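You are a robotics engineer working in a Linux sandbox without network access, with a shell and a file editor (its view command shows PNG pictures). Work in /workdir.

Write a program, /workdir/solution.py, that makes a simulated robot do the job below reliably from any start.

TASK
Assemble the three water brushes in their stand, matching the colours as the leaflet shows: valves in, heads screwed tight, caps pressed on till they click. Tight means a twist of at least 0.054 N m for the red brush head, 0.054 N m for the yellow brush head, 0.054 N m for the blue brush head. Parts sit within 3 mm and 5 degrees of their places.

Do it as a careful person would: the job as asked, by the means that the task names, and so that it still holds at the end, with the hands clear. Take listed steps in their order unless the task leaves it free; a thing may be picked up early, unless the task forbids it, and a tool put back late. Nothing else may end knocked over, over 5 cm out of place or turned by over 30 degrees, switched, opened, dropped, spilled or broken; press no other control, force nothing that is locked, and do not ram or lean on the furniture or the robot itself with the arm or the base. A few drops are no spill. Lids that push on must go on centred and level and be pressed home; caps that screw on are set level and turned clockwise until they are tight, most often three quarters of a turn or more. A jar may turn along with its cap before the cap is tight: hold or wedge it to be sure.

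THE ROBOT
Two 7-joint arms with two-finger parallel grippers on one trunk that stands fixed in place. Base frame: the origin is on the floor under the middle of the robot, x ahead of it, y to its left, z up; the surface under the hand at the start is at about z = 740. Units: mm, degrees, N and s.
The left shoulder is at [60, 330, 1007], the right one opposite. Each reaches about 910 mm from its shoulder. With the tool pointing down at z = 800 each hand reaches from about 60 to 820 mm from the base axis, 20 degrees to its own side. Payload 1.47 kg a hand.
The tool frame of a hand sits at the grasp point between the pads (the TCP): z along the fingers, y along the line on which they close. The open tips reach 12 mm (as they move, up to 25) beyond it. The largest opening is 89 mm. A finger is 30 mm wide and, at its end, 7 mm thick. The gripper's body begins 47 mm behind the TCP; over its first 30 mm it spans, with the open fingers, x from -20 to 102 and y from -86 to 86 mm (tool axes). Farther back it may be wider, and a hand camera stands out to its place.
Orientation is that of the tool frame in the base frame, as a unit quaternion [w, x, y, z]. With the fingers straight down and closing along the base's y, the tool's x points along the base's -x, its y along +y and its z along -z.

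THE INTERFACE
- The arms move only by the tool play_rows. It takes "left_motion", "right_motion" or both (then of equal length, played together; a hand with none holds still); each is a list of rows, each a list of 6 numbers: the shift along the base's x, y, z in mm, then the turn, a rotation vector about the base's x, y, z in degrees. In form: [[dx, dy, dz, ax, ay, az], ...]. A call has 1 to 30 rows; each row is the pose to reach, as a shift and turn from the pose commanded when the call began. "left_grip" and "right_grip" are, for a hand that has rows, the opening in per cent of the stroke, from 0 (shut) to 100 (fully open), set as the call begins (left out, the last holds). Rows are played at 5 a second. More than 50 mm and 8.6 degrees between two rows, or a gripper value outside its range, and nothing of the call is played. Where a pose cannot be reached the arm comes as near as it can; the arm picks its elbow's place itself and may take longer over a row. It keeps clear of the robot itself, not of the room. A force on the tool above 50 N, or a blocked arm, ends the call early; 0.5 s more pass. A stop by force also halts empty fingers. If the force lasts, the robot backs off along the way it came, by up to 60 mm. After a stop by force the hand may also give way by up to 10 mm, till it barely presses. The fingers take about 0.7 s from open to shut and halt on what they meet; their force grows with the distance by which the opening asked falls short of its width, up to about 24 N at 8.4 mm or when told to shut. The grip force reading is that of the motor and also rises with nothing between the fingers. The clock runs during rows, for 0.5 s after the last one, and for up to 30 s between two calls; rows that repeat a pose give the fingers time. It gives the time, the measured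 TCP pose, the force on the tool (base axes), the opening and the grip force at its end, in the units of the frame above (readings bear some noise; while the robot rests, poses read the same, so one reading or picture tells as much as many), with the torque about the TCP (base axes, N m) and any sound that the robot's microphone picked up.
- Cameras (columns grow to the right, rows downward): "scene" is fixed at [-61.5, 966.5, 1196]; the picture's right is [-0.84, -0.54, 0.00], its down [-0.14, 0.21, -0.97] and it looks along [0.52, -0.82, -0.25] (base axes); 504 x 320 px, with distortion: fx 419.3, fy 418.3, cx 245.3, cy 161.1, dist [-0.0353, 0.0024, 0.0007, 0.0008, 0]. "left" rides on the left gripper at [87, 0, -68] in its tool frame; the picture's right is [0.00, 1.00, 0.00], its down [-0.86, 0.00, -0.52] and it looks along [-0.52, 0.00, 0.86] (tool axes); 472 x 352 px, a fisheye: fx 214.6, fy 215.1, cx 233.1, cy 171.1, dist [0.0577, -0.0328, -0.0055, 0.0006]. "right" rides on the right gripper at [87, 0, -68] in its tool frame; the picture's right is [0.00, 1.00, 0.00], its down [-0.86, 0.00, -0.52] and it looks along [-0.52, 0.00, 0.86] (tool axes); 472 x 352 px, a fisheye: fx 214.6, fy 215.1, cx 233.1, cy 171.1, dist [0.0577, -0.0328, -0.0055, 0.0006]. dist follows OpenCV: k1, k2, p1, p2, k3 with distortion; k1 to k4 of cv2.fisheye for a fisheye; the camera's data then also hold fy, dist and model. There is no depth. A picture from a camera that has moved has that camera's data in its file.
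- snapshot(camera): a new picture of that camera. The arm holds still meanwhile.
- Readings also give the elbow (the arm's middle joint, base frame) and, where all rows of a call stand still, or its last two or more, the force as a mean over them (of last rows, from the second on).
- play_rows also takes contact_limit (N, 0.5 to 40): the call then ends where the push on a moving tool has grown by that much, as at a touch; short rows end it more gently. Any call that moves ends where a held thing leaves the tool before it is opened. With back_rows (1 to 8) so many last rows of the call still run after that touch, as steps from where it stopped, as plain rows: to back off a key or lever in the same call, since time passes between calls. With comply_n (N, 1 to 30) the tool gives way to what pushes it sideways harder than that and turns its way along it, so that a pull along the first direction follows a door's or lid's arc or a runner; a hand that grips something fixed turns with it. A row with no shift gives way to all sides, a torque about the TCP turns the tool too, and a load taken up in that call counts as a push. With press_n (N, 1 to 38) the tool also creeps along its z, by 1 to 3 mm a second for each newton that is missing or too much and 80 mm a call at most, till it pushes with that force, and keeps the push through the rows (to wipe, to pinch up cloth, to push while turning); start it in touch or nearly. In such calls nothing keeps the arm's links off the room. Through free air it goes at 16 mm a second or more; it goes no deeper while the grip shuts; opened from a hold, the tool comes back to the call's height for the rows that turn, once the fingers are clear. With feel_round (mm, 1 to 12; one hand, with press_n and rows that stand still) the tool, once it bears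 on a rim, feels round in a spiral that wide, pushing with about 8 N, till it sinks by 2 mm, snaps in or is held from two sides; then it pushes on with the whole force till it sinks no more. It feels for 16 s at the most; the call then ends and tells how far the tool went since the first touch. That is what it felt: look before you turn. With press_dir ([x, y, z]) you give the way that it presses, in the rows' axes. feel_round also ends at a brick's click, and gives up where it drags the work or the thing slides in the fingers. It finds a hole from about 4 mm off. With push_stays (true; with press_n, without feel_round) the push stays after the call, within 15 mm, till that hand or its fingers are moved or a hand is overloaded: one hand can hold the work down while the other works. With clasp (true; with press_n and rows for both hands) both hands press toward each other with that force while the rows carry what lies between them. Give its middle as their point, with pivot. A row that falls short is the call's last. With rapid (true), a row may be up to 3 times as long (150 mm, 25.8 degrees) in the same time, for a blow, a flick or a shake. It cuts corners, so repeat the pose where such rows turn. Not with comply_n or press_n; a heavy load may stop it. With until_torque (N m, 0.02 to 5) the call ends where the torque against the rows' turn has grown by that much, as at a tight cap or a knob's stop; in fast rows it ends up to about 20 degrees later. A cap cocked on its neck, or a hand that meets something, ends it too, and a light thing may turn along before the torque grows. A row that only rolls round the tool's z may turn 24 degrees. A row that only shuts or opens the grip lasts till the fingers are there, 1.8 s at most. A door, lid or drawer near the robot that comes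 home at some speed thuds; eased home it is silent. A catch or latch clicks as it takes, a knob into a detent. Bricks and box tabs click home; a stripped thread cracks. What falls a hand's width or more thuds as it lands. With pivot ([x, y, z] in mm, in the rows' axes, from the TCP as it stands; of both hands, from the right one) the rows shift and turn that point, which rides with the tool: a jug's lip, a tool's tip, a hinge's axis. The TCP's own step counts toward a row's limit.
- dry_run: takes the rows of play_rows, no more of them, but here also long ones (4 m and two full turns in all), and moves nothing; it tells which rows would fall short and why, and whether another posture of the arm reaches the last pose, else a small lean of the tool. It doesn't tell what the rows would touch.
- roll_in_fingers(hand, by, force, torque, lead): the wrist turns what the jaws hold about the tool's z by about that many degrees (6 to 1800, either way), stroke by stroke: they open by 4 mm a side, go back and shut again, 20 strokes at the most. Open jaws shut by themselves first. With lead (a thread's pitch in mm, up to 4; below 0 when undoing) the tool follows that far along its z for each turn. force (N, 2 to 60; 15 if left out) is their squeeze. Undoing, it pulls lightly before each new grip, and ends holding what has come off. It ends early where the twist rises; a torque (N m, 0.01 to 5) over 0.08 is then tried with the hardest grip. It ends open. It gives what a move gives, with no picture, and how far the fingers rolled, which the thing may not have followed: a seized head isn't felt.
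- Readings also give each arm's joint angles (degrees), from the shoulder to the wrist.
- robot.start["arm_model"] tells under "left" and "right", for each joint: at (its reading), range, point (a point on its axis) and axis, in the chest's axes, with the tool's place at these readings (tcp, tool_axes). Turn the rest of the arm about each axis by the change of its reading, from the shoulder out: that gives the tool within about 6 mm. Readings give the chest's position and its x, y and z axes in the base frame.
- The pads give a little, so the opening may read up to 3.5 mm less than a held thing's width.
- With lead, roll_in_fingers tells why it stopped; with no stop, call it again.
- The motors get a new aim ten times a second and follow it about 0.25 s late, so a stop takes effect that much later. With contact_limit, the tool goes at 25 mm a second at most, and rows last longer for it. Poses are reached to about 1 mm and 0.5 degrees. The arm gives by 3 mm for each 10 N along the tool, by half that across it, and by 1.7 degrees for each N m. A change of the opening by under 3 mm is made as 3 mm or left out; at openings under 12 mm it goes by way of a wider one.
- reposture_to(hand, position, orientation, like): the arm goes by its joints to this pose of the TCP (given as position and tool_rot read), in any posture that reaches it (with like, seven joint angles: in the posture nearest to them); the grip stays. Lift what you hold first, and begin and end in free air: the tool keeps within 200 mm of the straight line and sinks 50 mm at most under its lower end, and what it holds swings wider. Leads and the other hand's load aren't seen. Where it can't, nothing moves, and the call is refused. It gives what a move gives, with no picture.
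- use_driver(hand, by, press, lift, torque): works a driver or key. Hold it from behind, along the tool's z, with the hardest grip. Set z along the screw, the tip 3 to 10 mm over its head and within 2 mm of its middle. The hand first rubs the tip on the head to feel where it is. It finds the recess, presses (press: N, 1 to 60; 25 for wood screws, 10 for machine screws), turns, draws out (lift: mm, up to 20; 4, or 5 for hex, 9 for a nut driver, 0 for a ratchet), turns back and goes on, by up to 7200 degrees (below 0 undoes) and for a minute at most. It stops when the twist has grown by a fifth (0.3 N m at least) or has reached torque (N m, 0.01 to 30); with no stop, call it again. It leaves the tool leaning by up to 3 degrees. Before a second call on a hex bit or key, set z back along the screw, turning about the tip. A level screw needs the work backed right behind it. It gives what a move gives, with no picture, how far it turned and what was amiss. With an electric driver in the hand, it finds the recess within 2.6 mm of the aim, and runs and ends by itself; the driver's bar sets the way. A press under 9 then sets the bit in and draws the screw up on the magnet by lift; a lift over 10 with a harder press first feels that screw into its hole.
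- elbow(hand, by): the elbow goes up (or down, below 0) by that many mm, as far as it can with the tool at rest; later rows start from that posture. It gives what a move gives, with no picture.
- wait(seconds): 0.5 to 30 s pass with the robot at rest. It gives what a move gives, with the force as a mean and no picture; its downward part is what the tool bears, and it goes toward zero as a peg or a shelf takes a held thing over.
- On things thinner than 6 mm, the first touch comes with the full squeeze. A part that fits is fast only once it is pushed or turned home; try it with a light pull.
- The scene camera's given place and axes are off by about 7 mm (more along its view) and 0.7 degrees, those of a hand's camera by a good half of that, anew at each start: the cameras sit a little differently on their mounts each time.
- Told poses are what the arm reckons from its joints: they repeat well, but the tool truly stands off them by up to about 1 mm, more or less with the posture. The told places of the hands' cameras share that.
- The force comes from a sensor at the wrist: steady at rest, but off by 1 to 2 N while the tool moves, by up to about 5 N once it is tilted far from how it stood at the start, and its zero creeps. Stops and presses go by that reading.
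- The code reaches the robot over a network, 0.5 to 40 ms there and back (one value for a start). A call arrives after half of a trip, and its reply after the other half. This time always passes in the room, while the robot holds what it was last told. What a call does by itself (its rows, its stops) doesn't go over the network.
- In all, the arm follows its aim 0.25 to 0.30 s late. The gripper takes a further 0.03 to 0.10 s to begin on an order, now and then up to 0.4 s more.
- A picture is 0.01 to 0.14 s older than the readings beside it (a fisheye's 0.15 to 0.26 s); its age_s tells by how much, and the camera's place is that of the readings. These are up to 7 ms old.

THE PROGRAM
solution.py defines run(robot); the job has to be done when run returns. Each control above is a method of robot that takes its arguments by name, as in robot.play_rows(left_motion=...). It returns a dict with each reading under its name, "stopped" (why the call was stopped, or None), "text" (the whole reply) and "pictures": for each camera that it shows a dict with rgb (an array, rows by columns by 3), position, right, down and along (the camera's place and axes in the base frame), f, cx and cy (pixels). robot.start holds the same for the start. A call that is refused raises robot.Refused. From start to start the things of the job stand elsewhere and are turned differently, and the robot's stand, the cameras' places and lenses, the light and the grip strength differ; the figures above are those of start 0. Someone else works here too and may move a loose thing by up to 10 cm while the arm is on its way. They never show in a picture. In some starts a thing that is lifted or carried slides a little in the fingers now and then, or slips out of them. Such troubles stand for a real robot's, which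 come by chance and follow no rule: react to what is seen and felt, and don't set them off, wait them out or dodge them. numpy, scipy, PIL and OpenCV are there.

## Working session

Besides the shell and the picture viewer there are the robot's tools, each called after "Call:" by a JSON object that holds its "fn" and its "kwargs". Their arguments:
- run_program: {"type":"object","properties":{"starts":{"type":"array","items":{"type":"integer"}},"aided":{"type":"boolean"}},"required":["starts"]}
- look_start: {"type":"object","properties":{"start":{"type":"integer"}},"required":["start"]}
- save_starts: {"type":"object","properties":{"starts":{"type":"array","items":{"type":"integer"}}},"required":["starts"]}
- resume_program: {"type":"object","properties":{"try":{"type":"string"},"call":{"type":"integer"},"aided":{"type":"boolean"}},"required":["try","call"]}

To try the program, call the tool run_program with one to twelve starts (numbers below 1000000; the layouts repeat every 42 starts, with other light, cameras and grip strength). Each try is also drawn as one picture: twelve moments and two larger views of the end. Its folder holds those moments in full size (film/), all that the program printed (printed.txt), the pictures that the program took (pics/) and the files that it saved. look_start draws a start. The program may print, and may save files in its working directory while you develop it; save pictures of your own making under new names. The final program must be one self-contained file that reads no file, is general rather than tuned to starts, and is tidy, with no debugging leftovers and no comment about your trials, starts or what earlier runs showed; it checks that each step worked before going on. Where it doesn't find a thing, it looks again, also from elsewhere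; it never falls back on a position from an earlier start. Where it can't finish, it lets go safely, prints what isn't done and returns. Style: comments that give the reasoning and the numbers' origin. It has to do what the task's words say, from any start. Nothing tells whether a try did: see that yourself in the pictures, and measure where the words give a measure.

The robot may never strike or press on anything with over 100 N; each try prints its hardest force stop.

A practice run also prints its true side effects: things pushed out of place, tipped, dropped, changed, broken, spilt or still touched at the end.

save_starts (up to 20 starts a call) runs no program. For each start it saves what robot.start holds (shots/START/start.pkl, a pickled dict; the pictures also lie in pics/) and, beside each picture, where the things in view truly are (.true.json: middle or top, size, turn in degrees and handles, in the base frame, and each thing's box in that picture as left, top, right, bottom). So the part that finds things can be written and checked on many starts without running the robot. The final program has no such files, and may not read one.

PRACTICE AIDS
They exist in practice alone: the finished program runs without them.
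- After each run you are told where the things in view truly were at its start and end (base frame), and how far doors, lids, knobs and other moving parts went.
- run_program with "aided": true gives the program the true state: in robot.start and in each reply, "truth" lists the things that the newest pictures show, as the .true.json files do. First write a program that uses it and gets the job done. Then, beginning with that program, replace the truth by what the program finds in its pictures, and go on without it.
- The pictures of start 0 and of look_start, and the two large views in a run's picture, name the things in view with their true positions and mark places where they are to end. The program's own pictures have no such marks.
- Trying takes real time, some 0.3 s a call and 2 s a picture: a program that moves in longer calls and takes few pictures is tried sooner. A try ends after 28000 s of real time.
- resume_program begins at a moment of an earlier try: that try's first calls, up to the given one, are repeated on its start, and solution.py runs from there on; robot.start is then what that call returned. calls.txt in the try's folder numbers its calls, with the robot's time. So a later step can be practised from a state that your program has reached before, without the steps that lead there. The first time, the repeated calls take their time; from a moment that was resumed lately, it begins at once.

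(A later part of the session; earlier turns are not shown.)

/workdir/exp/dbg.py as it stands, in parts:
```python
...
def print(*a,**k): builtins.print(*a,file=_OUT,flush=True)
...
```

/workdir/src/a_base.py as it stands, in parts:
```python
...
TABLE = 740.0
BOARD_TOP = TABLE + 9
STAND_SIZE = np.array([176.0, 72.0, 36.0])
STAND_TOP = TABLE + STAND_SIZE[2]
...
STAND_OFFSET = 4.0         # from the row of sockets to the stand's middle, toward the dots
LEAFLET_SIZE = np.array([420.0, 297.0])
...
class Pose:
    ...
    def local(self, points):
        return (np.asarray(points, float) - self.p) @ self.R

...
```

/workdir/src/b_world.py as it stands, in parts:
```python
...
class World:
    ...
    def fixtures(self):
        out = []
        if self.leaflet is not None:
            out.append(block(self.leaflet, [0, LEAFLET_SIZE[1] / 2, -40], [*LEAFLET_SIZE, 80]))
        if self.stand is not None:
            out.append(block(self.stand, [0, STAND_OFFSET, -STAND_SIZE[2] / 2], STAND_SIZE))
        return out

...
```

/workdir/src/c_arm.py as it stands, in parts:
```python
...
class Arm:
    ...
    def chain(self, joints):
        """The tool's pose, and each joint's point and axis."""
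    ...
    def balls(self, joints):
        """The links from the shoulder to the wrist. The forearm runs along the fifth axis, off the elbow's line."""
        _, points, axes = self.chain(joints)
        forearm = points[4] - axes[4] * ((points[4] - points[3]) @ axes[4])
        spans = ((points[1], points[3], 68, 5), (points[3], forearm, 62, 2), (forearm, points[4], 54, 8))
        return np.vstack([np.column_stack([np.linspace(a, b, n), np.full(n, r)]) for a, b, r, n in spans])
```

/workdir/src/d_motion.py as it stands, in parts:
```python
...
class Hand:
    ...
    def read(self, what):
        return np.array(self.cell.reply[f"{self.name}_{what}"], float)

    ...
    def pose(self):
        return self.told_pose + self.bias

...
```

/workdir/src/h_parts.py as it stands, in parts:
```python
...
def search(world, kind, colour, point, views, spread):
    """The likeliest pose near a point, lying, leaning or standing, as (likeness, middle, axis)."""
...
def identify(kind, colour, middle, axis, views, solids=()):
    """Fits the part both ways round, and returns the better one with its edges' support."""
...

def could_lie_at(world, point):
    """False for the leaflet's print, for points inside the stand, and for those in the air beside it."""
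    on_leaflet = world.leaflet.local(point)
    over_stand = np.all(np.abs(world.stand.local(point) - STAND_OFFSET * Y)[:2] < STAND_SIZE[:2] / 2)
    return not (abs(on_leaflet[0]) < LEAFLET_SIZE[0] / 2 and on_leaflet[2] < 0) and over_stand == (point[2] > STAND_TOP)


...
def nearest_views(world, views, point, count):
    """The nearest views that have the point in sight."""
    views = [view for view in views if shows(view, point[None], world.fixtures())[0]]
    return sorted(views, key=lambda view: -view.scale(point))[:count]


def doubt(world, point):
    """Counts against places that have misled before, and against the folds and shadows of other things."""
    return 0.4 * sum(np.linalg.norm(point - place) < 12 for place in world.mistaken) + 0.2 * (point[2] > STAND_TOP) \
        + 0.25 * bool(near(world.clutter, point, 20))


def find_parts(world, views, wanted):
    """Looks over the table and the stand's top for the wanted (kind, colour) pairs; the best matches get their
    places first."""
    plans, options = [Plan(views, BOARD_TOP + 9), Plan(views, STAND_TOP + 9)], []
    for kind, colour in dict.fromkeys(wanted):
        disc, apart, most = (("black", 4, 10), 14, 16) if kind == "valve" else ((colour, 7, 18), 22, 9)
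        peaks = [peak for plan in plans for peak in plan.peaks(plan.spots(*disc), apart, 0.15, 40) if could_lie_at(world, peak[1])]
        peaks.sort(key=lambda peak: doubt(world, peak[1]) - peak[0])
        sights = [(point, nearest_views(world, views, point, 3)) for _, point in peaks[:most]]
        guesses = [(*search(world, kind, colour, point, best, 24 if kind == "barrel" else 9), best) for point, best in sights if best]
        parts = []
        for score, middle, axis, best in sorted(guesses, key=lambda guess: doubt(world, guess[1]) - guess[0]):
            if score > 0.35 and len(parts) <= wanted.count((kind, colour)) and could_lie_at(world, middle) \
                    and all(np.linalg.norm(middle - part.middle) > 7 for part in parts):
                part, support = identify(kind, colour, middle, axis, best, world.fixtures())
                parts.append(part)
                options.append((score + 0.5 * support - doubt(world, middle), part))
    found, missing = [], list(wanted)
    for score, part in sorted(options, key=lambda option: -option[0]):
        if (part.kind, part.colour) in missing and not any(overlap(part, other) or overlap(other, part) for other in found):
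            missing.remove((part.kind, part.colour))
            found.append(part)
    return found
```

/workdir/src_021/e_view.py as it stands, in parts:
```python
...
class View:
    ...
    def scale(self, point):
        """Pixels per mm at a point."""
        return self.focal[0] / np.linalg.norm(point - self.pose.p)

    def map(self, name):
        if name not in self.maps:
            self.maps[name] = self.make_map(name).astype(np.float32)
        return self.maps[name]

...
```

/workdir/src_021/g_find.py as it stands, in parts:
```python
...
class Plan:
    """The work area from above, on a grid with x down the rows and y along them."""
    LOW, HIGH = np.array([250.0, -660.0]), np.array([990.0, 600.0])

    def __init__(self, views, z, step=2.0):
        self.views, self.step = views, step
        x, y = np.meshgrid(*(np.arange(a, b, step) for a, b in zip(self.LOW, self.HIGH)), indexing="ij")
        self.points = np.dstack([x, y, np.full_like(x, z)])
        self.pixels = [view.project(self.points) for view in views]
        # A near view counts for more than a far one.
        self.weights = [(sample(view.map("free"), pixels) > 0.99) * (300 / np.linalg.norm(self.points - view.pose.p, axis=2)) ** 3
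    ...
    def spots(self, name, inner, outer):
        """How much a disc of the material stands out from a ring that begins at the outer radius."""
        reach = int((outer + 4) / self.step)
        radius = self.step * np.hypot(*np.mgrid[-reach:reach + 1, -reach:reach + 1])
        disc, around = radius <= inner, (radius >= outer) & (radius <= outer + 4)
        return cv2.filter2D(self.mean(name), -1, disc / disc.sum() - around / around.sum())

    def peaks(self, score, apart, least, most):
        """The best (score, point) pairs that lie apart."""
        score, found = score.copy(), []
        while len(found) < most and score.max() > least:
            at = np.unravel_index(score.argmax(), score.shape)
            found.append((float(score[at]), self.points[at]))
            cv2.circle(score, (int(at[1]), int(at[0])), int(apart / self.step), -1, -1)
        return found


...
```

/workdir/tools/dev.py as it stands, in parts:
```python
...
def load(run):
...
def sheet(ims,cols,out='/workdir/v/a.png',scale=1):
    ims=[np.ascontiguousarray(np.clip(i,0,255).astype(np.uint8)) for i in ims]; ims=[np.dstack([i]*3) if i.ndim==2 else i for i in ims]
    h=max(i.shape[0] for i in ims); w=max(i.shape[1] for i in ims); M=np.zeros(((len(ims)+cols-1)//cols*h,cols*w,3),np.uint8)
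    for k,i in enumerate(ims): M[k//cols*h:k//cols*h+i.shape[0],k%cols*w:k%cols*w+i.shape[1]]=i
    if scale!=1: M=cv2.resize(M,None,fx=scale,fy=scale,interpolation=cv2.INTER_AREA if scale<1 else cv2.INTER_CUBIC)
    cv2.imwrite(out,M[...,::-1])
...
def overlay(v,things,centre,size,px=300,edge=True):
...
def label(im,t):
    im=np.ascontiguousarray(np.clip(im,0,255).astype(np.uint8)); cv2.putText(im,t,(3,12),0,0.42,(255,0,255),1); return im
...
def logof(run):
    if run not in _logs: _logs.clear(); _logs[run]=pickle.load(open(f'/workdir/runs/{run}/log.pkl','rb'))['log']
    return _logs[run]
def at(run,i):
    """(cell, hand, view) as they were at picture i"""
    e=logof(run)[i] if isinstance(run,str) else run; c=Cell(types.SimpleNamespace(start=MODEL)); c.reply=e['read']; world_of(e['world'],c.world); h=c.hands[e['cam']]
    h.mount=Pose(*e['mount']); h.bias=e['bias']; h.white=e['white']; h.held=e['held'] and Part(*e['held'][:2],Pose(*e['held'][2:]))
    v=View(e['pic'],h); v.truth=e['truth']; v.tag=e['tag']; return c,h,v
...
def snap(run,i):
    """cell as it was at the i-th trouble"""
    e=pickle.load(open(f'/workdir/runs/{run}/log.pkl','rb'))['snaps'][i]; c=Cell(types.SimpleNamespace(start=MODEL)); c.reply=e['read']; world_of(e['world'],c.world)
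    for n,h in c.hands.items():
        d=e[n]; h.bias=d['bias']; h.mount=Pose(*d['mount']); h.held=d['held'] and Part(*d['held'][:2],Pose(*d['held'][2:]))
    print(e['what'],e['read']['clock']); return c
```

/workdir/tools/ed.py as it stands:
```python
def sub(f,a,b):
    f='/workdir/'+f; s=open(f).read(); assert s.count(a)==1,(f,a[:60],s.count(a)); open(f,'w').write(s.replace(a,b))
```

```bash
cd /workdir; export OMP_NUM_THREADS=1; sed -n 262,290p runs/023_start23/trace.txt | cut -c1-260; cat > exp/l1.py <<'E'
exec(open('tools/dev.py').read())
d=pickle.load(open('runs/023_start23/log.pkl','rb'))
for i,e in enumerate(d['log']):
    if 920<e['read']['clock']<1000:
        c,h,v=at(e,0)
        q=h.joints; tool,pts,ax=h.arm.chain(q); B=h.arm.balls(q)
        print(i,e['tag'],e['read']['clock'],q,'tool',h.pose.p,'axis',h.pose.axis,'elbow',h.read('elbow'),pts[3],'wrist',pts[4],'lowest',(B[:,2]-B[:,3]).min())
c=snap('023_start23',2); h=c.hands['right']; q=h.joints; tool,pts,ax=h.arm.chain(q); print(q,pts,h.arm.balls(q))
E
python exp/l1.py; ls runs/023_start23; grep -n "bench" runs/023_start23/*.txt | head -5 | cut -c1-300
```

```text
  pic 87 examine t=896.5
   examined red head [ 679.2 -276.8  758.5] [1.   0.02 0.  ] err [ 1.  -0.4 -0.5] tilt 90/90
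PICK red head right t=896.5 pitch 90 side 1 tip [-2.25 14.  ] open 29.0 merit 0.88 tilt 12
  pic 88 pick t=905.8
     come_down fit 0.70 [ 665.8 -276.7  758.4]
   picked w 18.8
PUT red head red t=914.2
  pic 89 put t=925.7
     held 0.60 [-0.    0.5  -0.35] 0.6 err [ 0.1  0.3 -0.7] tilt 0/0
     sight_brush fit 1.00 [553.2 -47.1 776. ]
     brush 0.96 [497.2 -48.4 849.9]
  pic 90 put t=931.1
     held 0.59 [-0.   -0.   -0.05] 0.1 err [ 0.3  0.7 -0.3] tilt 0/1
     sight_brush fit 1.00 [553.2 -47.6 776. ]
     brush 0.83 [497.3 -47.9 849.8]
   home [481.3 -63.7 858. ]
     > play_rows 936.2 the right forearm leant on something, up to 77 N | hardest press of base, trunk or arm so far: 76 N | stopped in row 11 (right hand): the arm was blocked (forearm on something outside); the commanded pose is now the measured one
     touch feel_in lim 3 at [481.  -64.3 883.5] short [-0.3 -0.6 30.6] F [ 0.2  0.2 -0.6] w 18.8
     > play_rows 937.0 hardest press of base, trunk or arm so far: 76 N
     > play_rows 937.8 hardest press of base, trunk or arm so far: 76 N
     touch feel_in lim 3 at [480.3 -64.9 873.1] short [ 0.  -0.2 20.2] F [0.2 0.6 0.4] w 18.8
     > play_rows 941.8 hardest press of base, trunk or arm so far: 76 N
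     > play_rows 942.6 hardest press of base, trunk or arm so far: 76 N
     > play_rows 945.4 the right forearm leant on something, up to 57 N | hardest press of base, trunk or arm so far: 76 N | stopped in row 8 (right hand): the arm was blocked (forearm on something outside); the commanded pose is now the measured one
     touch feel_in lim 3 at [481.6 -64.  884.9] short [-0.8 -1.4 32. ] F [ 0.2  0.4 -0.4] w 18.8
     > play_rows 946.2 hardest press of base, trunk or arm so far: 76 N
     > play_rows 947.0 hardest press of base, trunk or arm so far: 76 N
     > play_rows 950.6 the right forearm leant on something, up to 56 N | hardest press of base, trunk or arm so far: 76 N | stopped in row 16 (right hand): the arm was blocked (forearm on something outside); the commanded pose is now the measured one
     touch feel_in lim 3 at [477.7 -67.1 874.1] short [-1.5 -1.3 21.2] F [ 0.3  0.4 -0.5] w 18.8
89 put 925.7 [-38.3  62.   39.8 153.  -48.2 -77.8 -42.1] tool [ 475.1  -127.6   886.45] axis [0.71 0.7  0.  ] elbow [ 299.  -476.1 1109. ] [ 298.65 -475.62 1108.83] wrist [ 264.23 -265.38  829.74] lowest 775.7374556421332
90 put 931.1 [-28.9  67.2  46.5 148.5 -36.8 -80.  -47.8] tool [481.4  -64.1  887.75] axis [0.71 0.7  0.01] elbow [ 327.1 -434.1 1087. ] [ 327.06 -433.88 1087.12] wrist [ 267.2  -197.9   834.12] lowest 780.1203204891448
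91 put 990.5 [-46.3  68.6  44.9 153.9 -49.5 -71.4 -49.2] tool [ 475.3  -127.9   886.35] axis [0.71 0.71 0.01] elbow [ 285.  -511.  1079.8] [ 284.59 -511.35 1079.18] wrist [ 260.42 -261.11  834.08] lowest 780.0784678277691
92 put 995.9 [-34.3  74.2  50.9 148.9 -38.2 -76.4 -55.4] tool [481.7  -62.7  888.65] axis [0.71 0.7  0.03] elbow [ 323.  -460.1 1054.9] [ 323.24 -460.21 1054.82] wrist [ 262.86 -190.58  838.18] lowest 784.1822035426685
the valve isn't where it seemed to be 314.1
[-20.1 -21.3  -8.5 166.6 -48.7  41.6 -14.3] [[  59.9  -330.   1006.9 ]
 [  59.9  -330.   1006.9 ]
 [ -40.06 -293.39 1279.89]
 [   2.74 -317.31 1298.73]
 [ 236.31 -427.18 1060.72]
 [ 236.31 -427.18 1060.72]
 [ 294.16 -458.05  956.47]] [[  59.9  -330.   1006.9    68.  ]
 [  45.61 -326.83 1079.86   68.  ]
 [  31.32 -323.66 1152.82   68.  ]
 [  17.03 -320.48 1225.77   68.  ]
 [   2.74 -317.31 1298.73   68.  ]
 [   2.74 -317.31 1298.73   62.  ]
 [  57.99 -349.43 1342.55   62.  ]
 [  57.99 -349.43 1342.55   54.  ]
 [  83.46 -360.53 1302.29   54.  ]
 [ 108.94 -371.64 1262.03   54.  ]
 [ 134.41 -382.75 1221.77   54.  ]
 [ 159.89 -393.86 1181.51   54.  ]
 [ 185.36 -404.97 1141.24   54.  ]
 [ 210.84 -416.08 1100.98   54.  ]
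 [ 236.31 -427.18 1060.72   54.  ]]
calls.txt
film
film.png
log.pkl
pics
printed.txt
solution.py
trace.txt
```

```bash
cd /workdir; ls runs/023_start23/film | head -20; cat runs/023_start23/printed.txt | head -20 | cut -c1-300; python - <<'E'
import json
d=json.load(open('/workdir/shots/23/pics/000_scene.true.json')) if __import__('os').path.exists('/workdir/shots/23/pics/000_scene.true.json') else None
print([ (t['name'],t.get('centre') or t.get('top'),t.get('size')) for t in (d if isinstance(d,list) else d.get('things',d))] if d else None)
E
ls shots | tr '\n' ' '; ls shots/0 shots/0/pics
```

```text
00_0s.png
01_47s.png
02_83s.png
03_161s.png
04_233s.png
05_369s.png
06_521s.png
07_756s.png
08_884s.png
09_1090s.png
10_1275s.png
11_1566s.png
12 fast; clock 1565.9 real 2674 cpu 194
[('water brush stand', [554.0, -51.0, 758.0], [176.0, 72.0, 36.0]), ('red water brush barrel', [606.0, 168.0, 768.0], [20.0, 15.0, 102.0]), ('flow valve', [612.0, 261.0, 760.0], [12.0, 12.0, 22.0]), ('yellow water brush barrel', [606.0, 292.0, 768.0], [20.0, 15.0, 102.0]), ('blue water brush barrel', [606.0, 230.0, 768.0], [20.0, 15.0, 102.0]), ('flow valve', [715.0, 70.0, 746.0], [12.0, 12.0, 22.0]), ('red brush head', [694.0, -274.0, 759.0], [20.0, 20.0, 58.0]), ('red brush cap', [626.0, -316.0, 759.0], [20.0, 20.0, 49.0]), ('yellow brush head', [623.0, -159.0, 759.0], [20.0, 20.0, 60.0]), ('yellow brush cap', [724.0, -152.0, 759.0], [20.0, 20.0, 49.0]), ('blue brush head', [583.0, -191.0, 759.0], [20.0, 20.0, 63.0]), ('blue brush cap', [591.0, -267.0, 759.0], [20.0, 20.0, 49.0]), ('water brush parts board', [635.0, -230.0, 748.0], [200.0, 200.0, 17.0]), ('water brush parts board', [635.0, 230.0, 751.0], [200.0, 200.0, 23.0])]
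0 1 10 11 12 13 14 15 16 17 18 19 2 20 21 22 23 24 25 26 27 28 29 3 30 31 32 33 34 35 36 37 38 39 4 40 41 42 43 48 5 51 54 6 7 8 84 85 9 90 shots/0:
pics
start.pkl

shots/0/pics:
000_left.json
000_left.png
000_left.true.json
000_right.json
000_right.png
000_right.true.json
000_scene.json
000_scene.png
000_scene.true.json
```

View /workdir/runs/023_start23/film.png

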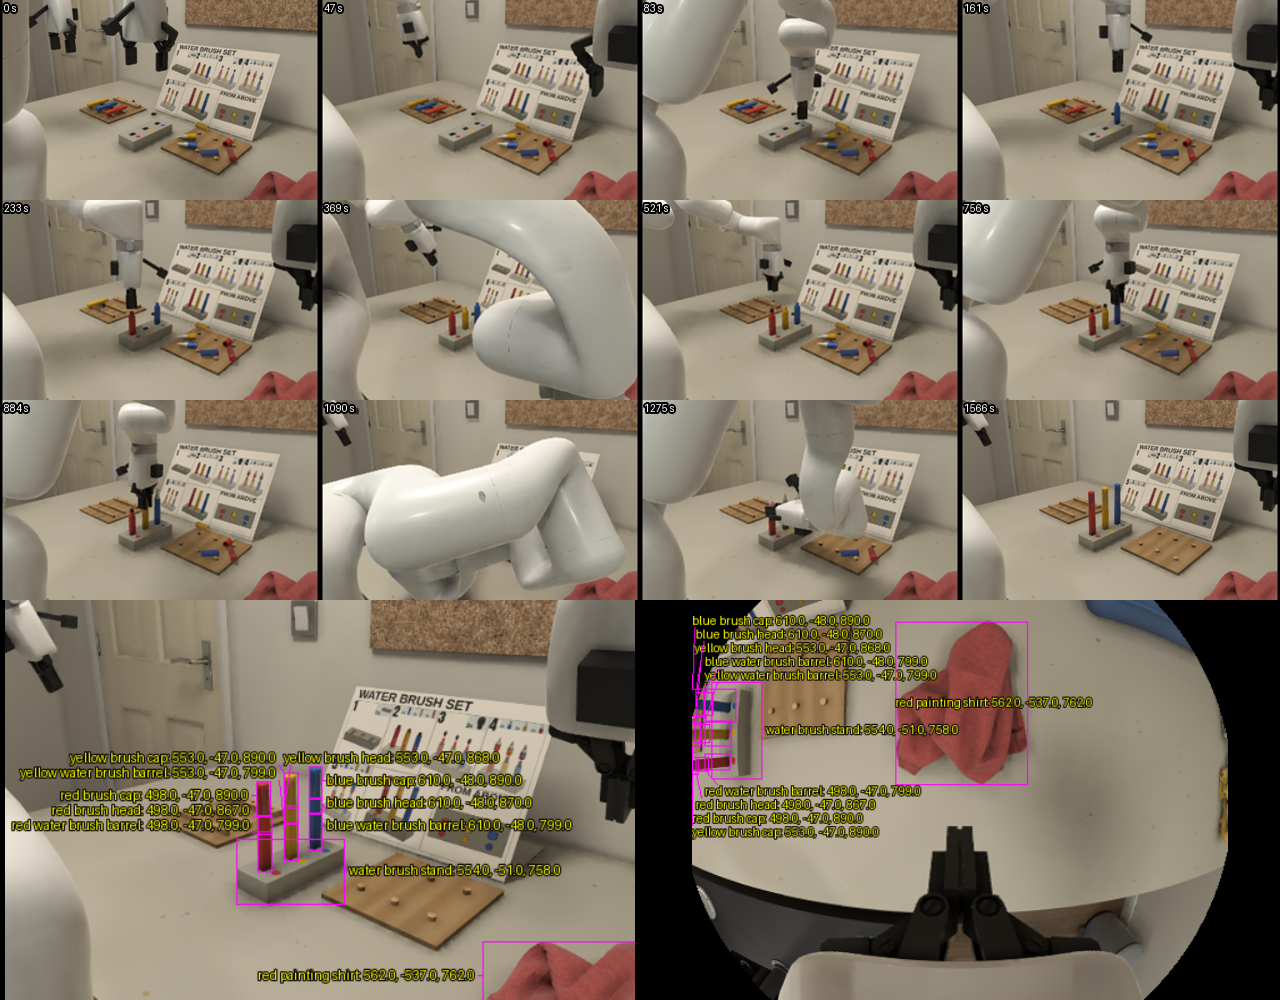

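```bash
cd /workdir; export OMP_NUM_THREADS=1; cat tools/ed.py; cat exp/s1.py; cat tools/cases.py exp/v1.py; ls runs | tr '\n' ' '; du -sh runs; df -h /workdir | tail -1
```

```text
def sub(f,a,b):
    f='/workdir/'+f; s=open(f).read(); assert s.count(a)==1,(f,a[:60],s.count(a)); open(f,'w').write(s.replace(a,b))
# survey-level finding on logged runs: every group of survey pictures that led to a STOCK line
exec(open('/workdir/tools/dev.py').read())
import os
import re
kinds=sys.argv[1].split(','); tot=miss=false_=0
for d in sorted(glob.glob('runs/0[2-9]*_start*')):
    run=d[5:]
    if not all(a in run for a in sys.argv[2:]): continue
    L=logof(run); txt=open(d+'/trace.txt').read(); last=-1; seen=set()
    for m in re.finditer(r'pic (\d+) \w+ t=[\d.]+\n(?:   calib.*\n)?STOCK',txt):
        i=int(m.group(1)); idx=[]
        for k in range(i,-1,-1):
            if L[k]['tag']=='survey': idx.append(k)
            elif L[k]['tag']!='calib': break
            if k<i and re.search(rf'pic {k} \w+ t=[\d.]+\nSTOCK',txt): idx.pop(); break
        if i+1>=len(L): continue
        nxt=L[i+1]; c,h,_=at(nxt,0); w=c.world
        key=(str(w.built),len(idx))
        if key in seen: continue
        seen.add(key); V=[]
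        for k in idx[::-1]:
            e=dict(L[k]); ref=[x for x in L if x['cam']==e['cam']][-1]; e.update(mount=ref['mount'],bias=ref['bias'],white=ref['white']); V.append(at(e,0)[2])
        for v in V: v.without_stand()
        w.mistaken=[]
        wanted=[(k,None if k=='valve' else col) for k in kinds for col in COLOURS if k not in w.built[col]]
        if not wanted: continue
        allw=[(k,None if k=='valve' else col) for k in KINDS for col in COLOURS if k not in w.built[col]]
        found=[p for p in find_parts(w,V,allw if 'F' in os.environ else wanted) if p.kind in kinds]
        T={(t['name'],tuple(t['centre'])):t for v in V for t in v.truth or [] if 'centre' in t and t['centre'][2]<790 and any(k in t['name'].split()[-1] for k in kinds)}.values()
        isit=lambda p,t:p.kind in t['name'] and (p.colour or '') in t['name'] and np.linalg.norm(p.middle-t['centre'])<(24 if p.kind=='head' else 9)
        M=[(t['name'],t['centre'],t['tilt']) for t in T if not any(isit(p,t) for p in found)]; F=[f'{p} {p.middle.round()}' for p in found if not any(isit(p,t) for t in T)]
        tot+=len(T); miss+=len(M); false_+=len(F)
        if M or F: print(run,i,len(V),'missed',M,'false',F)
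print(tot,'missed',miss,'false',false_)
# collects examine view pairs into v/cases.pkl : (run,i,kind,colour,prior pose,[entries])
exec(open('/workdir/tools/dev.py').read())
import os,re
out=pickle.load(open('v/cases.pkl','rb')) if os.path.exists('v/cases.pkl') else []
done={c['run'] for c in out}
for d in sorted(glob.glob('runs/0[2-9]*_start*')):
    run=d[5:]
    if run in done or not os.path.exists(d+'/log.pkl') or not os.path.exists(d+'/trace.txt'): continue
    L=logof(run); txt=open(d+'/trace.txt').read()
    for m in re.finditer(r'EXAMINE (?:(\w+) )?(valve|head|cap|barrel) \w+ t=[\d.]+ \[([^\]]*)\]\n((?:  pic \d+ examine.*\n)+)',txt):
        idx=[int(x) for x in re.findall(r'pic (\d+)',m.group(4))]; p=np.array(m.group(3).split(),float)
        out.append(dict(run=run,i=idx[0],kind=m.group(2),colour=m.group(1),p=p,es=[L[i] for i in idx]))
pickle.dump(out,open('v/cases.pkl','wb')); print(len(out))
exec(open('/workdir/tools/dev.py').read())
import os
kinds=sys.argv[1].split(','); ims=[]; n=bad=0; sups=[]
for cs in pickle.load(open('v/cases.pkl','rb')):
    if cs['kind'] not in kinds or not all(a in cs['run'] for a in sys.argv[2:]): continue
    V=[at(e,0) for e in cs['es']]; w=V[0][0].world; V=[v for _,_,v in V]
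    part=min([p for p in w.loose if p.kind==cs['kind']],key=lambda p:np.linalg.norm(p.middle-cs['p']))
    ts=[t for v in V for t in v.truth or [] if 'centre' in t and cs['kind'] in t['name'] and (cs['colour'] or '') in t['name'] and np.linalg.norm(t['centre']-cs['p'])<(45 if cs['kind']=='head' else 20)]
    tag=f"{cs['run'][1:3]}/{cs['run'][9:]}/{cs['i']}"; res='gone'; seen=None; sc=[]
    V=[v.without_stand() for v in V]
    s1,m,a=search(w,part.kind,part.colour,part.middle,V[:1],12)
    if s1>0.4: part.pose=lay(part.kind,m,a)
    s2,m,a=search(w,part.kind,part.colour,part.middle,V,6 if s1>0.4 else 12); sc=[s1,s2]
    seen,sup=identify(part.kind,part.colour,m,a,V,w.fixtures()); res=f'sup {sup:.2f} '+(compare(seen,ts) if ts else '')
    if s2<0.4 or sup<(0.5 if part.kind=='valve' else 0.4): seen=None; res='gone '+res
    ok=False
    if ts and seen is not None:
        L={'red':58,'yellow':60,'blue':63}[seen.colour] if seen.kind=='head' else LENGTH[seen.kind]; t=min(ts,key=lambda t:np.linalg.norm(seen.pose(L/2*Z)-t['centre']))
        tilt=angle(seen.pose.axis,Z); dy=(heading_of(seen.pose.axis)-t['yaw'])%180-90
        ok=sup>=0.4 and np.linalg.norm(seen.pose(L/2*Z)-t['centre'])<(3.2 if seen.kind=='barrel' else 2.2) and abs(tilt-t['tilt'])<10 and (abs(dy)<8 or not 20<tilt<160); sups.append(sup)
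    if not ts: ok=seen is None or sup<0.4; res='NOTHING '+res
    n+=1; bad+=not ok
    if not ok or not ts: print(tag,part,cs['p'],np.round(sc,2),res,'' if ok else 'BAD')
    if not ok or 'ALL' in os.environ and ts and ts[0]['tilt']>20:
        for v in V: ims.append(label(overlay(v,[seen] if seen else [],cs['p'],45 if cs['kind']=='valve' else 110,150),tag))
print(n,'bad',bad,'support',np.percentile(sups,[0,10,50]))
if ims: sheet(ims[:72],8)
002_start1 005_start42 006_start42 007_start42 008_start42 009_start42 010_start42 011_start42 012_start42 013_start13 014_start13 015_start18 015_start3 015_start4 016_start0 016_start1 016_start10 016_start11 016_start12 016_start13 016_start2 016_start5 016_start6 016_start7 016_start8 016_start9 017_start0 017_start2 017_start3 017_start7 018_start0 018_start2 018_start3 019_start0 019_start2 019_start3 020_start0 020_start1 020_start2 020_start3 020_start4 020_start5 021_start1 021_start10 021_start11 021_start12 021_start13 021_start16 021_start35 021_start5 021_start6 021_start7 021_start8 021_start9 023_start12 023_start14 023_start15 023_start17 023_start19 023_start20 023_start21 023_start22 023_start23 023_start24 023_start39 023_start9 3.4G	runs
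/dev/vda        252G  5.1G   77G   7% /
```

```bash
cd /workdir; python - <<'E'
import json,glob,numpy as np
for s in range(42):
    T={}
    for f in glob.glob(f'shots/{s}/pics/*.true.json'):
        d=json.load(open(f)); d=d if isinstance(d,list) else d.get('things',d)
        for t in d:
            if 'centre' in t: T[t['name'],tuple(t['centre'])]=t
    B=[t for t in T.values() if 'board' in t['name'] and t['size'][2]>20]
    out=[]
    for t in T.values():
        if 'valve' in t['name']:
            c=np.array(t['centre']); 
            if B:
                b=B[0]; a=np.radians(b['yaw']); R=np.array([[np.cos(a),-np.sin(a)],[np.sin(a),np.cos(a)]]); l=(c[:2]-np.array(b['centre'][:2]))@R
                out.append(f"({l[0]:.0f},{l[1]:.0f},{c[2]:.0f},t{t.get('tilt')})")
            else: out.append(str(c))
    print(s,B and (B[0]['centre'][:2],B[0]['yaw']),' '.join(out))
E
```

```text
0 ([602.0, 192.0], -97.0) (-96,92,760,t0) (-93,-14,760,t0)
1 ([637.0, 279.0], -88.0) (-107,64,751,t0) (96,89,760,t0) (98,27,760,t0)
2 ([641.0, 229.0], -88.0) (7,-105,751,t0) (-95,90,760,t0) (94,-35,760,t0)
3 ([635.0, 230.0], -90.0) (105,45,751,t0) (92,-20,760,t0)
4 ([639.0, 286.0], -83.0) (-6,164,746,t90) (-161,36,746,t90) (29,-35,760,t0)
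5 [] [845. 206. 746.] [632. 372. 760.] [665. 178. 760.]
6 ([717.0, 273.0], -110.0) (71,46,760,t0)
7 ([620.0, 130.0], -90.0) (7,56,760,t0) (-95,-16,760,t0) (17,109,751,t0)
8 ([640.0, 230.0], -98.0) (38,46,760,t0)
9 ([647.0, 291.0], -93.0) (-160,96,746,t90) (-29,42,760,t0) (109,64,751,t0)
10 [] [653. 135. 760.] [781. 199. 760.]
11 ([636.0, 283.0], -90.0) (-21,-108,751,t0) (-87,99,760,t0) (92,16,760,t0)
12 [] [802. 290. 746.] [705. 138. 760.]
13 ([637.0, 121.0], -88.0) (-88,68,760,t0) (-28,-22,755,t90) (14,18,755,t90)
14 ([631.0, 328.0], -92.0) (97,-88,760,t0) (-104,-118,746,t90) (57,56,760,t0)
15 [] [748. 361. 746.] [693. 134. 760.] [532. 176. 746.]
16 ([635.0, 180.0], -90.0) (-115,-53,746,t90) (115,-39,746,t90) (49,56,760,t0)
17 ([685.0, 230.0], -90.0) (-147,47,746,t90) (-106,-2,751,t0) (92,20,760,t0)
18 ([640.0, 127.0], -92.0) (48,134,750,t135) (-59,-116,746,t90)
19 ([605.0, 225.0], -100.0) (-61,154,746,t90) (-152,6,746,t90) (-61,54,760,t0)
20 ([635.0, 230.0], -90.0) (71,-109,751,t0) (90,63,760,t0) (-107,30,751,t0)
21 ([635.0, 289.0], -108.0) (-66,-109,751,t0) (-27,146,746,t90) (-89,67,760,t0)
22 ([611.0, 266.0], -95.0) (43,108,751,t0) (-6,45,760,t0) (90,110,751,t0)
23 ([635.0, 230.0], -90.0) (-31,-23,760,t0) (160,80,746,t90)
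24 ([588.0, 141.0], -118.0) (60,45,760,t0) (-92,63,760,t0)
25 ([601.0, 232.0], -78.0) (59,75,764,t0) (3,107,751,t0) (-44,104,751,t0)
26 ([626.0, 274.0], -110.0) (-38,50,760,t0) (2,-104,751,t0) (84,51,760,t0)
27 ([673.0, 272.0], -92.0) (81,41,760,t0) (-27,99,760,t0) (94,2,760,t0)
28 ([643.0, 239.0], -91.0) (16,-105,751,t0) (92,-94,760,t0) (31,-38,760,t0)
29 ([685.0, 287.0], -84.0) (31,-36,760,t0)
30 ([635.0, 130.0], -90.0) (98,-58,760,t0)
31 ([635.0, 230.0], -90.0) (21,56,760,t0) (93,66,760,t0) (-163,-60,746,t90)
32 ([635.0, 180.0], -90.0) (-107,-60,751,t0) (-32,31,760,t0) (76,94,760,t0)
33 [] [639. 106. 746.] [684. 219. 760.]
34 ([596.0, 225.0], -96.0) (-105,88,751,t0) (-56,49,760,t0) (-108,20,751,t0)
35 [] [730. 339. 751.] [617.  71. 746.] [568. 184. 746.]
36 [] [698. 162. 760.] [769. 266. 746.] [638. 287. 760.]
37 ([685.0, 280.0], -90.0) (96,-11,760,t0) (0,45,760,t0) (-73,50,760,t0)
38 ([631.0, 238.0], -94.0) (-104,62,751,t0) (99,50,760,t0) (78,94,760,t0)
39 ([687.0, 311.0], -74.0) (3,-106,751,t0) (-32,152,746,t90) (92,-14,760,t0)
40 ([634.0, 227.0], -84.0) (-48,-148,746,t90) (37,107,751,t0) (109,93,751,t0)
41 ([639.0, 174.0], -90.0) (-54,-116,746,t90) (97,-86,760,t0) (-163,116,746,t90)
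```

```bash
cd /workdir; export OMP_NUM_THREADS=1; python tools/cases.py; (time timeout 560 python exp/s1.py valve 023_ > v/s1a.txt 2>&1 &) ; time timeout 560 python exp/s1.py valve 021_ > v/s1b.txt 2>&1; sleep 20; cut -c1-260 v/s1a.txt v/s1b.txt
```

```text
448
023_start12 13 6 missed [('flow valve', [705.0, 138.0, 760.0], 0)] false ['valve [ 292. -577.  748.]']
023_start14 13 6 missed [('flow valve', [517.0, 436.0, 746.0], 90)] false ['valve [ 291. -578.  746.]']
023_start14 45 6 missed [('flow valve', [517.0, 436.0, 746.0], 90)] false ['valve [ 288. -584.  746.]']
023_start14 61 14 missed [('flow valve', [517.0, 436.0, 746.0], 90)] false ['valve [614. 113. 745.]']
023_start14 75 6 missed [('flow valve', [517.0, 436.0, 746.0], 90)] false ['valve [ 291. -579.  746.]']
023_start14 91 14 missed [('flow valve', [517.0, 436.0, 746.0], 90)] false ['valve [612.  99. 744.]']
023_start15 13 6 missed [('flow valve', [532.0, 176.0, 746.0], 90)] false ['valve [290. 127. 746.]']
023_start15 53 6 missed [('flow valve', [532.0, 176.0, 746.0], 90)] false ['valve [283. 144. 746.]']
023_start15 69 14 missed [('flow valve', [532.0, 176.0, 746.0], 90)] false ['valve [ 988. -239.  748.]']
023_start17 13 6 missed [('flow valve', [732.0, 377.0, 746.0], 90)] false ['valve [308. 572. 753.]']
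023_start19 13 6 missed [('flow valve', [637.0, 374.0, 746.0], 90)] false ['valve [283. 150. 747.]']
023_start19 39 6 missed [('flow valve', [637.0, 374.0, 746.0], 90)] false ['valve [ 284. -131.  746.]']
023_start19 55 14 missed [('flow valve', [767.0, 258.0, 746.0], 90), ('flow valve', [637.0, 374.0, 746.0], 90)] false ['valve [801. 160. 758.]', 'valve [ 991. -286.  745.]']
023_start19 75 14 missed [('flow valve', [767.0, 258.0, 746.0], 90)] false ['valve [801. 159. 757.]']
023_start23 13 6 missed [('flow valve', [612.0, 261.0, 760.0], 0), ('flow valve', [715.0, 70.0, 746.0], 90)] false ['valve [ 287. -578.  746.]', 'valve [ 300. -532.  754.]']
023_start23 39 6 missed [('flow valve', [715.0, 70.0, 746.0], 90)] false ['valve [ 286. -578.  745.]']
023_start24 13 6 missed [('flow valve', [600.0, 67.0, 760.0], 0)] false ['valve [ 293. -594.  746.]']
023_start24 45 6 missed [('flow valve', [600.0, 67.0, 760.0], 0)] false ['valve [ 291. -596.  747.]']
023_start24 59 6 missed [('flow valve', [600.0, 67.0, 760.0], 0)] false ['valve [ 292. -596.  745.]']
023_start9 13 6 missed [('flow valve', [751.0, 446.0, 746.0], 90)] false ['valve [299. 557. 745.]']
74 missed 22 false 22
021_start10 13 6 missed [('flow valve', [807.0, 150.0, 746.0], 90)] false ['valve [300. 568. 745.]']
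021_start10 45 6 missed [('flow valve', [807.0, 150.0, 746.0], 90)] false ['valve [302. 564. 746.]']
021_start12 13 6 missed [('flow valve', [705.0, 138.0, 760.0], 0)] false ['valve [ 295. -573.  746.]']
021_start12 91 6 missed [('flow valve', [648.0, 153.0, 755.0], 90)] false ['valve [ 294. -573.  746.]']
021_start13 13 6 missed [('flow valve', [655.0, 108.0, 755.0], 90)] false ['valve [ 555. -121.  781.]']
021_start16 13 6 missed [('flow valve', [582.0, 295.0, 746.0], 90), ('flow valve', [596.0, 65.0, 746.0], 90)] false ['valve [296. 552. 752.]', 'valve [568. -37. 780.]']
021_start16 39 6 missed [('flow valve', [596.0, 65.0, 746.0], 90)] false ['valve [296. 546. 752.]']
021_start16 53 6 missed [('flow valve', [596.0, 65.0, 746.0], 90)] false ['valve [291. 578. 752.]']
021_start16 69 14 missed [('flow valve', [582.0, 295.0, 746.0], 90)] false ['valve [ 526. -356.  753.]']
021_start35 13 6 missed [('flow valve', [568.0, 184.0, 746.0], 90)] false ['valve [ 859. -212.  756.]']
021_start35 40 6 missed [('flow valve', [568.0, 184.0, 746.0], 90)] false ['valve [ 862. -211.  749.]']
021_start6 38 14 missed [('flow valve', [736.0, 191.0, 760.0], 0)] false ['valve [ 259. -203.  753.]']
021_start6 92 14 missed [('flow valve', [736.0, 191.0, 760.0], 0)] false ['valve [274. 183. 753.]']
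021_start7 13 6 missed [('flow valve', [604.0, 225.0, 760.0], 0)] false ['valve [282. 317. 747.]']
021_start8 83 14 missed [('flow valve', [407.0, 195.0, 746.0], 90)] false ['valve [ 729. -302.  754.]']
78 missed 16 false 16
real	1m12.483s
user	1m10.661s
sys	0m0.757s

real	1m17.551s
user	1m15.792s
sys	0m0.750s
```

```bash
cd /workdir; export OMP_NUM_THREADS=1; cat > exp/s2.py <<'E'
exec(open('/workdir/tools/dev.py').read())
cases=[('023_start14',[517,436,746]),('023_start15',[532,176,746]),('023_start17',[732,377,746]),('023_start19',[637,374,746]),('023_start23',[715,70,746]),('023_start24',[600,67,760]),('023_start9',[751,446,746]),('021_start35',[568,184,746])]
ims=[]
for run,p in cases:
    L=logof(run); p=np.array(p,float); V=[]
    for k in range(14):
        if L[k]['tag']=='survey':
            e=dict(L[k]); ref=[x for x in L if x['cam']==e['cam']][-1]; e.update(mount=ref['mount'],bias=ref['bias'],white=ref['white']); V.append(at(e,0)[2])
    w=at(L[14],0)[0].world
    best=nearest_views(w,V,p,3)
    plan=Plan(V,BOARD_TOP+9); pk=plan.peaks(plan.spots('black',4,10),14,0.15,40); r=[(i,round(s,2)) for i,(s,q) in enumerate(pk) if np.linalg.norm(q[:2]-p[:2])<16]
    s,m,a=search(w,'valve',None,np.r_[p[:2],758],best,9); part,sup=identify('valve',None,m,a,best,w.fixtures())
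    print(run,r,len(pk),round(s,2),m-p,a,round(sup,2),[round(v.scale(p),2) for v in best])
    for v in best:
        ims.append(label(overlay(v,[],p,80,150),run[4:]))
    for v in best:
        rgb=v.maps['rgb']; v.maps['rgb']=np.dstack([v.map('black')*200+1]*3); ims.append(overlay(v,[],p,80,150)); v.maps['rgb']=rgb
sheet(ims,6)
E
python exp/s2.py
```

```text
023_start14 [(31, 0.33)] 40 0.75 [ 2.69  1.55 -1.16] [0.88 0.47 0.  ] 0.97 [np.float64(0.62), np.float64(0.52), np.float64(0.44)]
023_start15 [] 40 0.71 [ 2.44  0.94 -0.67] [0.98 0.22 0.03] 0.99 [np.float64(0.61), np.float64(0.55), np.float64(0.5)]
023_start17 [(22, 0.36)] 40 0.77 [ 0.11 -1.99 -0.92] [-0.18 -0.98  0.06] 1.0 [np.float64(0.6), np.float64(0.5), np.float64(0.41)]
023_start19 [(27, 0.37)] 40 0.78 [-1.44 -1.46 -0.41] [-0.71 -0.67  0.24] 1.0 [np.float64(0.61), np.float64(0.57), np.float64(0.46)]
023_start23 [] 40 0.78 [-1.96  1.71 -1.14] [-0.77  0.64  0.  ] 1.0 [np.float64(0.6), np.float64(0.52), np.float64(0.49)]
023_start24 [(34, 0.39)] 40 0.63 [2.04 0.85 2.88] [-0.26 -0.09  0.96] 0.99 [np.float64(0.62), np.float64(0.62), np.float64(0.56)]
023_start9 [(20, 0.37)] 40 0.79 [ 1.07 -3.1  -0.27] [-0.03 -1.   -0.03] 0.99 [np.float64(0.55), np.float64(0.48), np.float64(0.38)]
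021_start35 [] 40 0.58 [ 2.66  0.51 -1.01] [ 0.99  0.13 -0.02] 1.0 [np.float64(0.61), np.float64(0.55), np.float64(0.49)]
```

View /workdir/v/a.png

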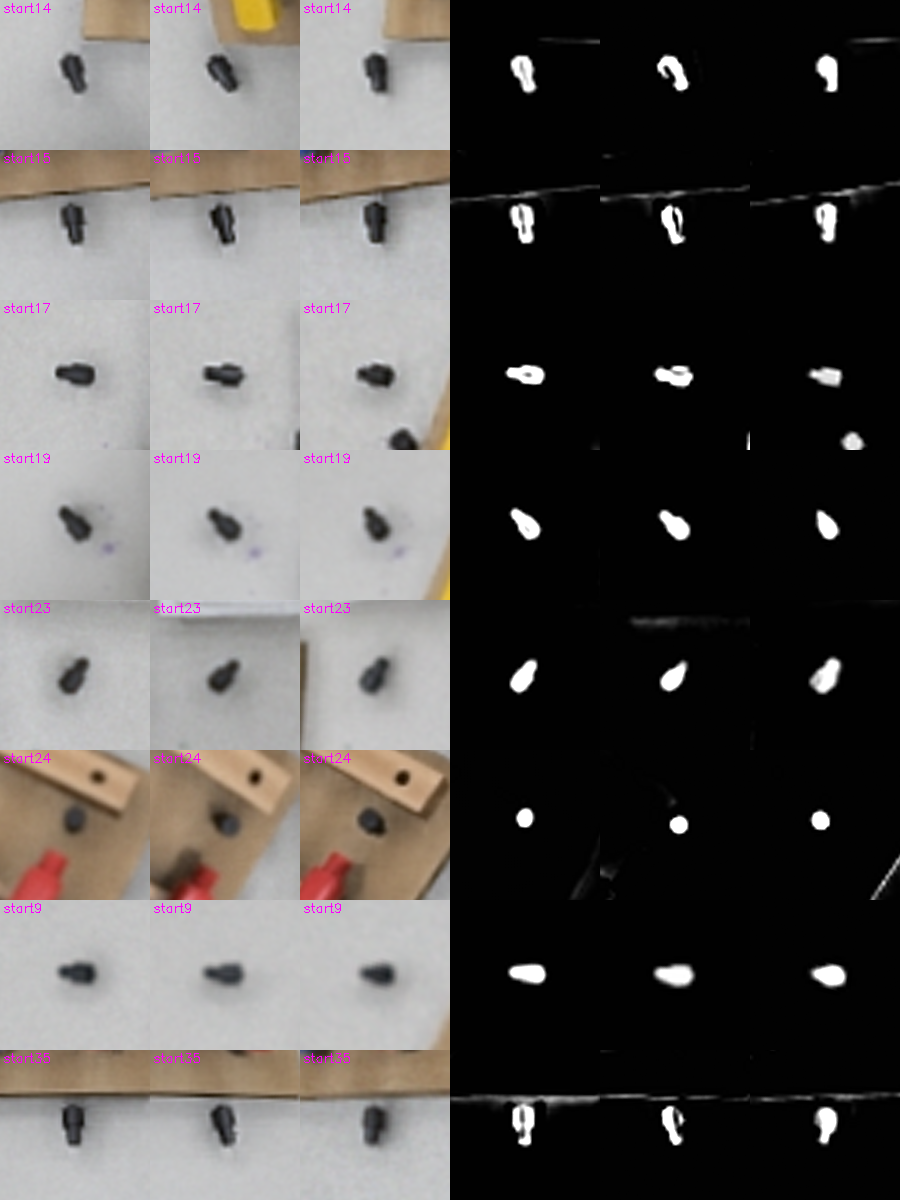

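```bash
cd /workdir; export OMP_NUM_THREADS=1; cp -r src src_023; python - <<'E'
exec(open('tools/ed.py').read())
sub('src/c_arm.py','''        """The links from the shoulder to the wrist. The forearm runs along the fifth axis, off the elbow's line."""''',
'''        """The links from the shoulder to the wrist. The forearm runs along the fifth axis, off the elbow's line, and
        ends in a housing whose corners stand out by 80 mm."""''')
sub('src/c_arm.py','''(forearm, points[4], 54, 8))''','''(forearm, points[4], 54, 8),
                 (points[4], points[4], 84, 1))''')
sub('src/g_find.py','np.array([250.0, -660.0])','np.array([330.0, -660.0])')
sub('src/h_parts.py','''def could_lie_at(world, point):
    """False for the leaflet's print, for points inside the stand, and for those in the air beside it."""
    on_leaflet = world.leaflet.local(point)
    over_stand = np.all(np.abs(world.stand.local(point) - STAND_OFFSET * Y)[:2] < STAND_SIZE[:2] / 2)
    return not (abs(on_leaflet[0]) < LEAFLET_SIZE[0] / 2 and on_leaflet[2] < 0) and over_stand == (point[2] > STAND_TOP)
''','''def could_lie_at(world, points):
    """False for the leaflet's print, for points inside the stand, and for those in the air beside it."""
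    on_leaflet = world.leaflet.local(points)
    behind_leaflet = (np.abs(on_leaflet[..., 0]) < LEAFLET_SIZE[0] / 2) & (on_leaflet[..., 2] < 0)
    over_stand = (np.abs(world.stand.local(points) - STAND_OFFSET * Y)[..., :2] < STAND_SIZE[:2] / 2).all(axis=-1)
    return ~behind_leaflet & (over_stand == (points[..., 2] > STAND_TOP))
''')
sub('src/h_parts.py','''    plans, options = [Plan(views, BOARD_TOP + 9), Plan(views, STAND_TOP + 9)], []
''','''    plans, options = [Plan(views, z) for z in (TABLE + 7, BOARD_TOP + 9, BOARD_TOP + 18, STAND_TOP + 8)], []
''')
sub('src/h_parts.py','''        peaks = [peak for plan in plans for peak in plan.peaks(plan.spots(*disc), apart, 0.15, 40) if could_lie_at(world, peak[1])]
        peaks.sort(key=lambda peak: doubt(world, peak[1]) - peak[0])
''','''        # The views agree on a spot only in the plan at its own height.
        scores = np.array([plan.spots(*disc) * could_lie_at(world, plan.points) for plan in plans])
        heights = np.array([plan.points[0, 0, 2] for plan in plans])[scores.argmax(axis=0)]
        peaks = plans[0].peaks(scores.max(axis=0), apart, 0.15, 40, heights)
        peaks.sort(key=lambda peak: doubt(world, peak[1]) - peak[0])
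''')
sub('src/g_find.py','''    def peaks(self, score, apart, least, most):
        """The best (score, point) pairs that lie apart."""
        score, found = score.copy(), []
''','''    def peaks(self, score, apart, least, most, heights=None):
        """The best (score, point) pairs that lie apart."""
        score, found = score.copy(), []
        points = self.points if heights is None else np.dstack([self.points[..., :2], heights])
''')
sub('src/g_find.py','found.append((float(score[at]), self.points[at]))','found.append((float(score[at]), points[at]))')
E
(time timeout 560 python exp/s1.py valve 023_ > v/s1a.txt 2>&1 &) ; time timeout 560 python exp/s1.py valve 021_ > v/s1b.txt 2>&1; sleep 15; cut -c1-260 v/s1a.txt v/s1b.txt
```

```text
023_start23 13 6 missed [('flow valve', [612.0, 261.0, 760.0], 0)] false ['valve [ 773. -111.  768.]']
023_start23 55 14 missed [('flow valve', [612.0, 261.0, 760.0], 0)] false ['valve [ 770. -118.  771.]']
023_start39 13 6 missed [('flow valve', [699.0, 219.0, 760.0], 0)] false ['valve [ 700. -286.  752.]']
74 missed 3 false 3
021_start1 13 6 missed [('flow valve', [667.0, 182.0, 760.0], 0)] false ['valve [482.  80. 781.]']
021_start13 13 6 missed [('flow valve', [655.0, 108.0, 755.0], 90)] false ['valve [ 611. -124.  780.]']
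021_start8 13 6 missed [('flow valve', [729.0, 193.0, 760.0], 0)] false ['valve [728. 194. 770.]']
78 missed 3 false 3
real	1m39.964s
user	1m37.423s
sys	0m1.432s

real	1m39.972s
user	1m36.597s
sys	0m1.362s
```

```bash
cd /workdir; export OMP_NUM_THREADS=1; (timeout 1500 python exp/s1.py barrel,head,cap 023_ > v/s1a.txt 2>&1 &) ; time timeout 560 python exp/v1.py valve | cut -c1-200
```

```text
20/2/69 valve [ 481. -502.  747.] [0.4  0.34] NOTHING gone sup 0.28  
20/3/80 valve [ 483. -504.  751.] [0.05 0.05] NOTHING gone sup 0.06  
20/3/111 valve [ 633. -341.  748.] [0.61 0.52] NOTHING gone sup 0.30  
20/4/64 valve [ 482. -452.  751.] [-0.07 -0.07] NOTHING gone sup 0.23  
20/5/72 valve [638. -73. 748.] [0.68 0.62] NOTHING gone sup 0.39  
20/5/88 valve [673. -74. 751.] [0.72 0.39] NOTHING gone sup 0.30  
20/5/106 valve [853. 199. 746.] [0.6 0.6] sup 0.55 err [-5.51 -3.93  7.34] tilt 90/90 dyaw 2.3 BAD
20/5/122 valve [ 530. -450.  752.] [0.78 0.28] NOTHING gone sup 0.11  
20/5/140 valve [850. 202. 746.] [0.47 0.62] gone sup 0.49 err [-3.87 -3.17  5.31] tilt 90/90 dyaw -14.2 BAD
21/10/38 valve [300. 568. 745.] [0.22 0.09] NOTHING gone sup 0.00  
21/10/46 valve [310. 538. 752.] [0.01 0.  ] NOTHING gone sup 0.00  
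21/12/84 valve [705. 139. 764.] [0.53 0.25] NOTHING gone sup 0.11  
21/12/92 valve [ 294. -573.  746.] [0.05 0.04] NOTHING gone sup 0.05  
21/13/38 valve [292. 589. 746.] [0.6  0.06] NOTHING gone sup 0.08  
21/16/32 valve [296. 552. 752.] [0.59 0.44] NOTHING gone sup 0.24  
21/16/46 valve [296. 546. 752.] [0.54 0.33] NOTHING gone sup 0.14  
21/16/54 valve [291. 578. 752.] [0.37 0.52] NOTHING gone sup 0.28  
21/16/70 valve [ 526. -356.  753.] [0.76 0.66] NOTHING gone sup 0.39  
21/16/97 valve [ 600. -111.  745.] [0.52 0.44] NOTHING gone sup 0.39  
21/35/56 valve [ 862. -211.  749.] [0.59 0.61] NOTHING gone sup 0.39  
21/7/32 valve [282. 317. 747.] [0.05 0.02] NOTHING gone sup 0.00  
21/8/84 valve [ 729. -302.  754.] [0.33 0.33] NOTHING gone sup 0.38  
21/8/100 valve [ 799. -182.  756.] [0.74 0.52] NOTHING gone sup 0.26  
23/12/32 valve [ 292. -577.  748.] [0.04 0.03] NOTHING gone sup 0.00  
23/14/38 valve [ 291. -578.  746.] [0.03 0.03] NOTHING gone sup 0.04  
23/14/46 valve [ 301. -530.  746.] [0. 0.] NOTHING gone sup 0.00  
23/14/68 valve [611.  86. 745.] [0.59 0.51] NOTHING gone sup 0.38  
23/14/76 valve [ 299. -554.  749.] [-0.05 -0.05] NOTHING gone sup 0.00  
23/14/92 valve [611.  90. 746.] [0.61 0.48] NOTHING gone sup 0.30  
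23/14/108 valve [616. 131. 746.] [0.59 0.51] NOTHING gone sup 0.28  
23/14/124 valve [614. 115. 749.] [0.59 0.49] NOTHING gone sup 0.23  
23/14/140 valve [610.  86. 746.] [0.58 0.49] NOTHING gone sup 0.28  
23/14/156 valve [614. 115. 745.] [0.63 0.6 ] NOTHING gone sup 0.41  
23/15/46 valve [ 288. -139.  747.] [0.01 0.  ] NOTHING gone sup 0.01  
23/15/54 valve [283. 144. 746.] [0.02 0.02] NOTHING gone sup 0.00  
23/15/112 valve [ 788. -224.  753.] [0.72 0.57] NOTHING gone sup 0.24  
23/17/44 valve [308. 572. 753.] [0.4  0.17] NOTHING gone sup 0.06  
23/19/32 valve [283. 150. 747.] [0.08 0.12] NOTHING gone sup 0.01  
23/19/40 valve [ 284. -131.  746.] [0.02 0.01] NOTHING gone sup 0.00  
23/19/82 valve [801. 159. 757.] [0.66 0.57] NOTHING gone sup 0.36  
23/20/32 valve [698. 142. 762.] [0.71 0.39] NOTHING gone sup 0.30  
23/21/38 valve [725. 353. 761.] [0.58 0.64] sup 0.56 err [ 0.03 -4.69  2.43] tilt 49/0 dyaw 0.0 BAD
23/23/32 valve [ 300. -532.  754.] [0. 0.] NOTHING gone sup 0.00  
23/23/40 valve [ 286. -578.  745.] [0.   0.01] NOTHING gone sup 0.00  
23/24/38 valve [ 293. -594.  746.] [0.01 0.01] NOTHING gone sup 0.00  
23/24/52 valve [ 742. -269.  751.] [0.79 0.62] NOTHING gone sup 0.30  
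23/24/60 valve [ 297. -576.  746.] [0.   0.01] NOTHING gone sup 0.00  
169 bad 3 support [0.55 0.81 0.93]
real	1m12.755s
user	1m10.425s
sys	0m1.262s
```

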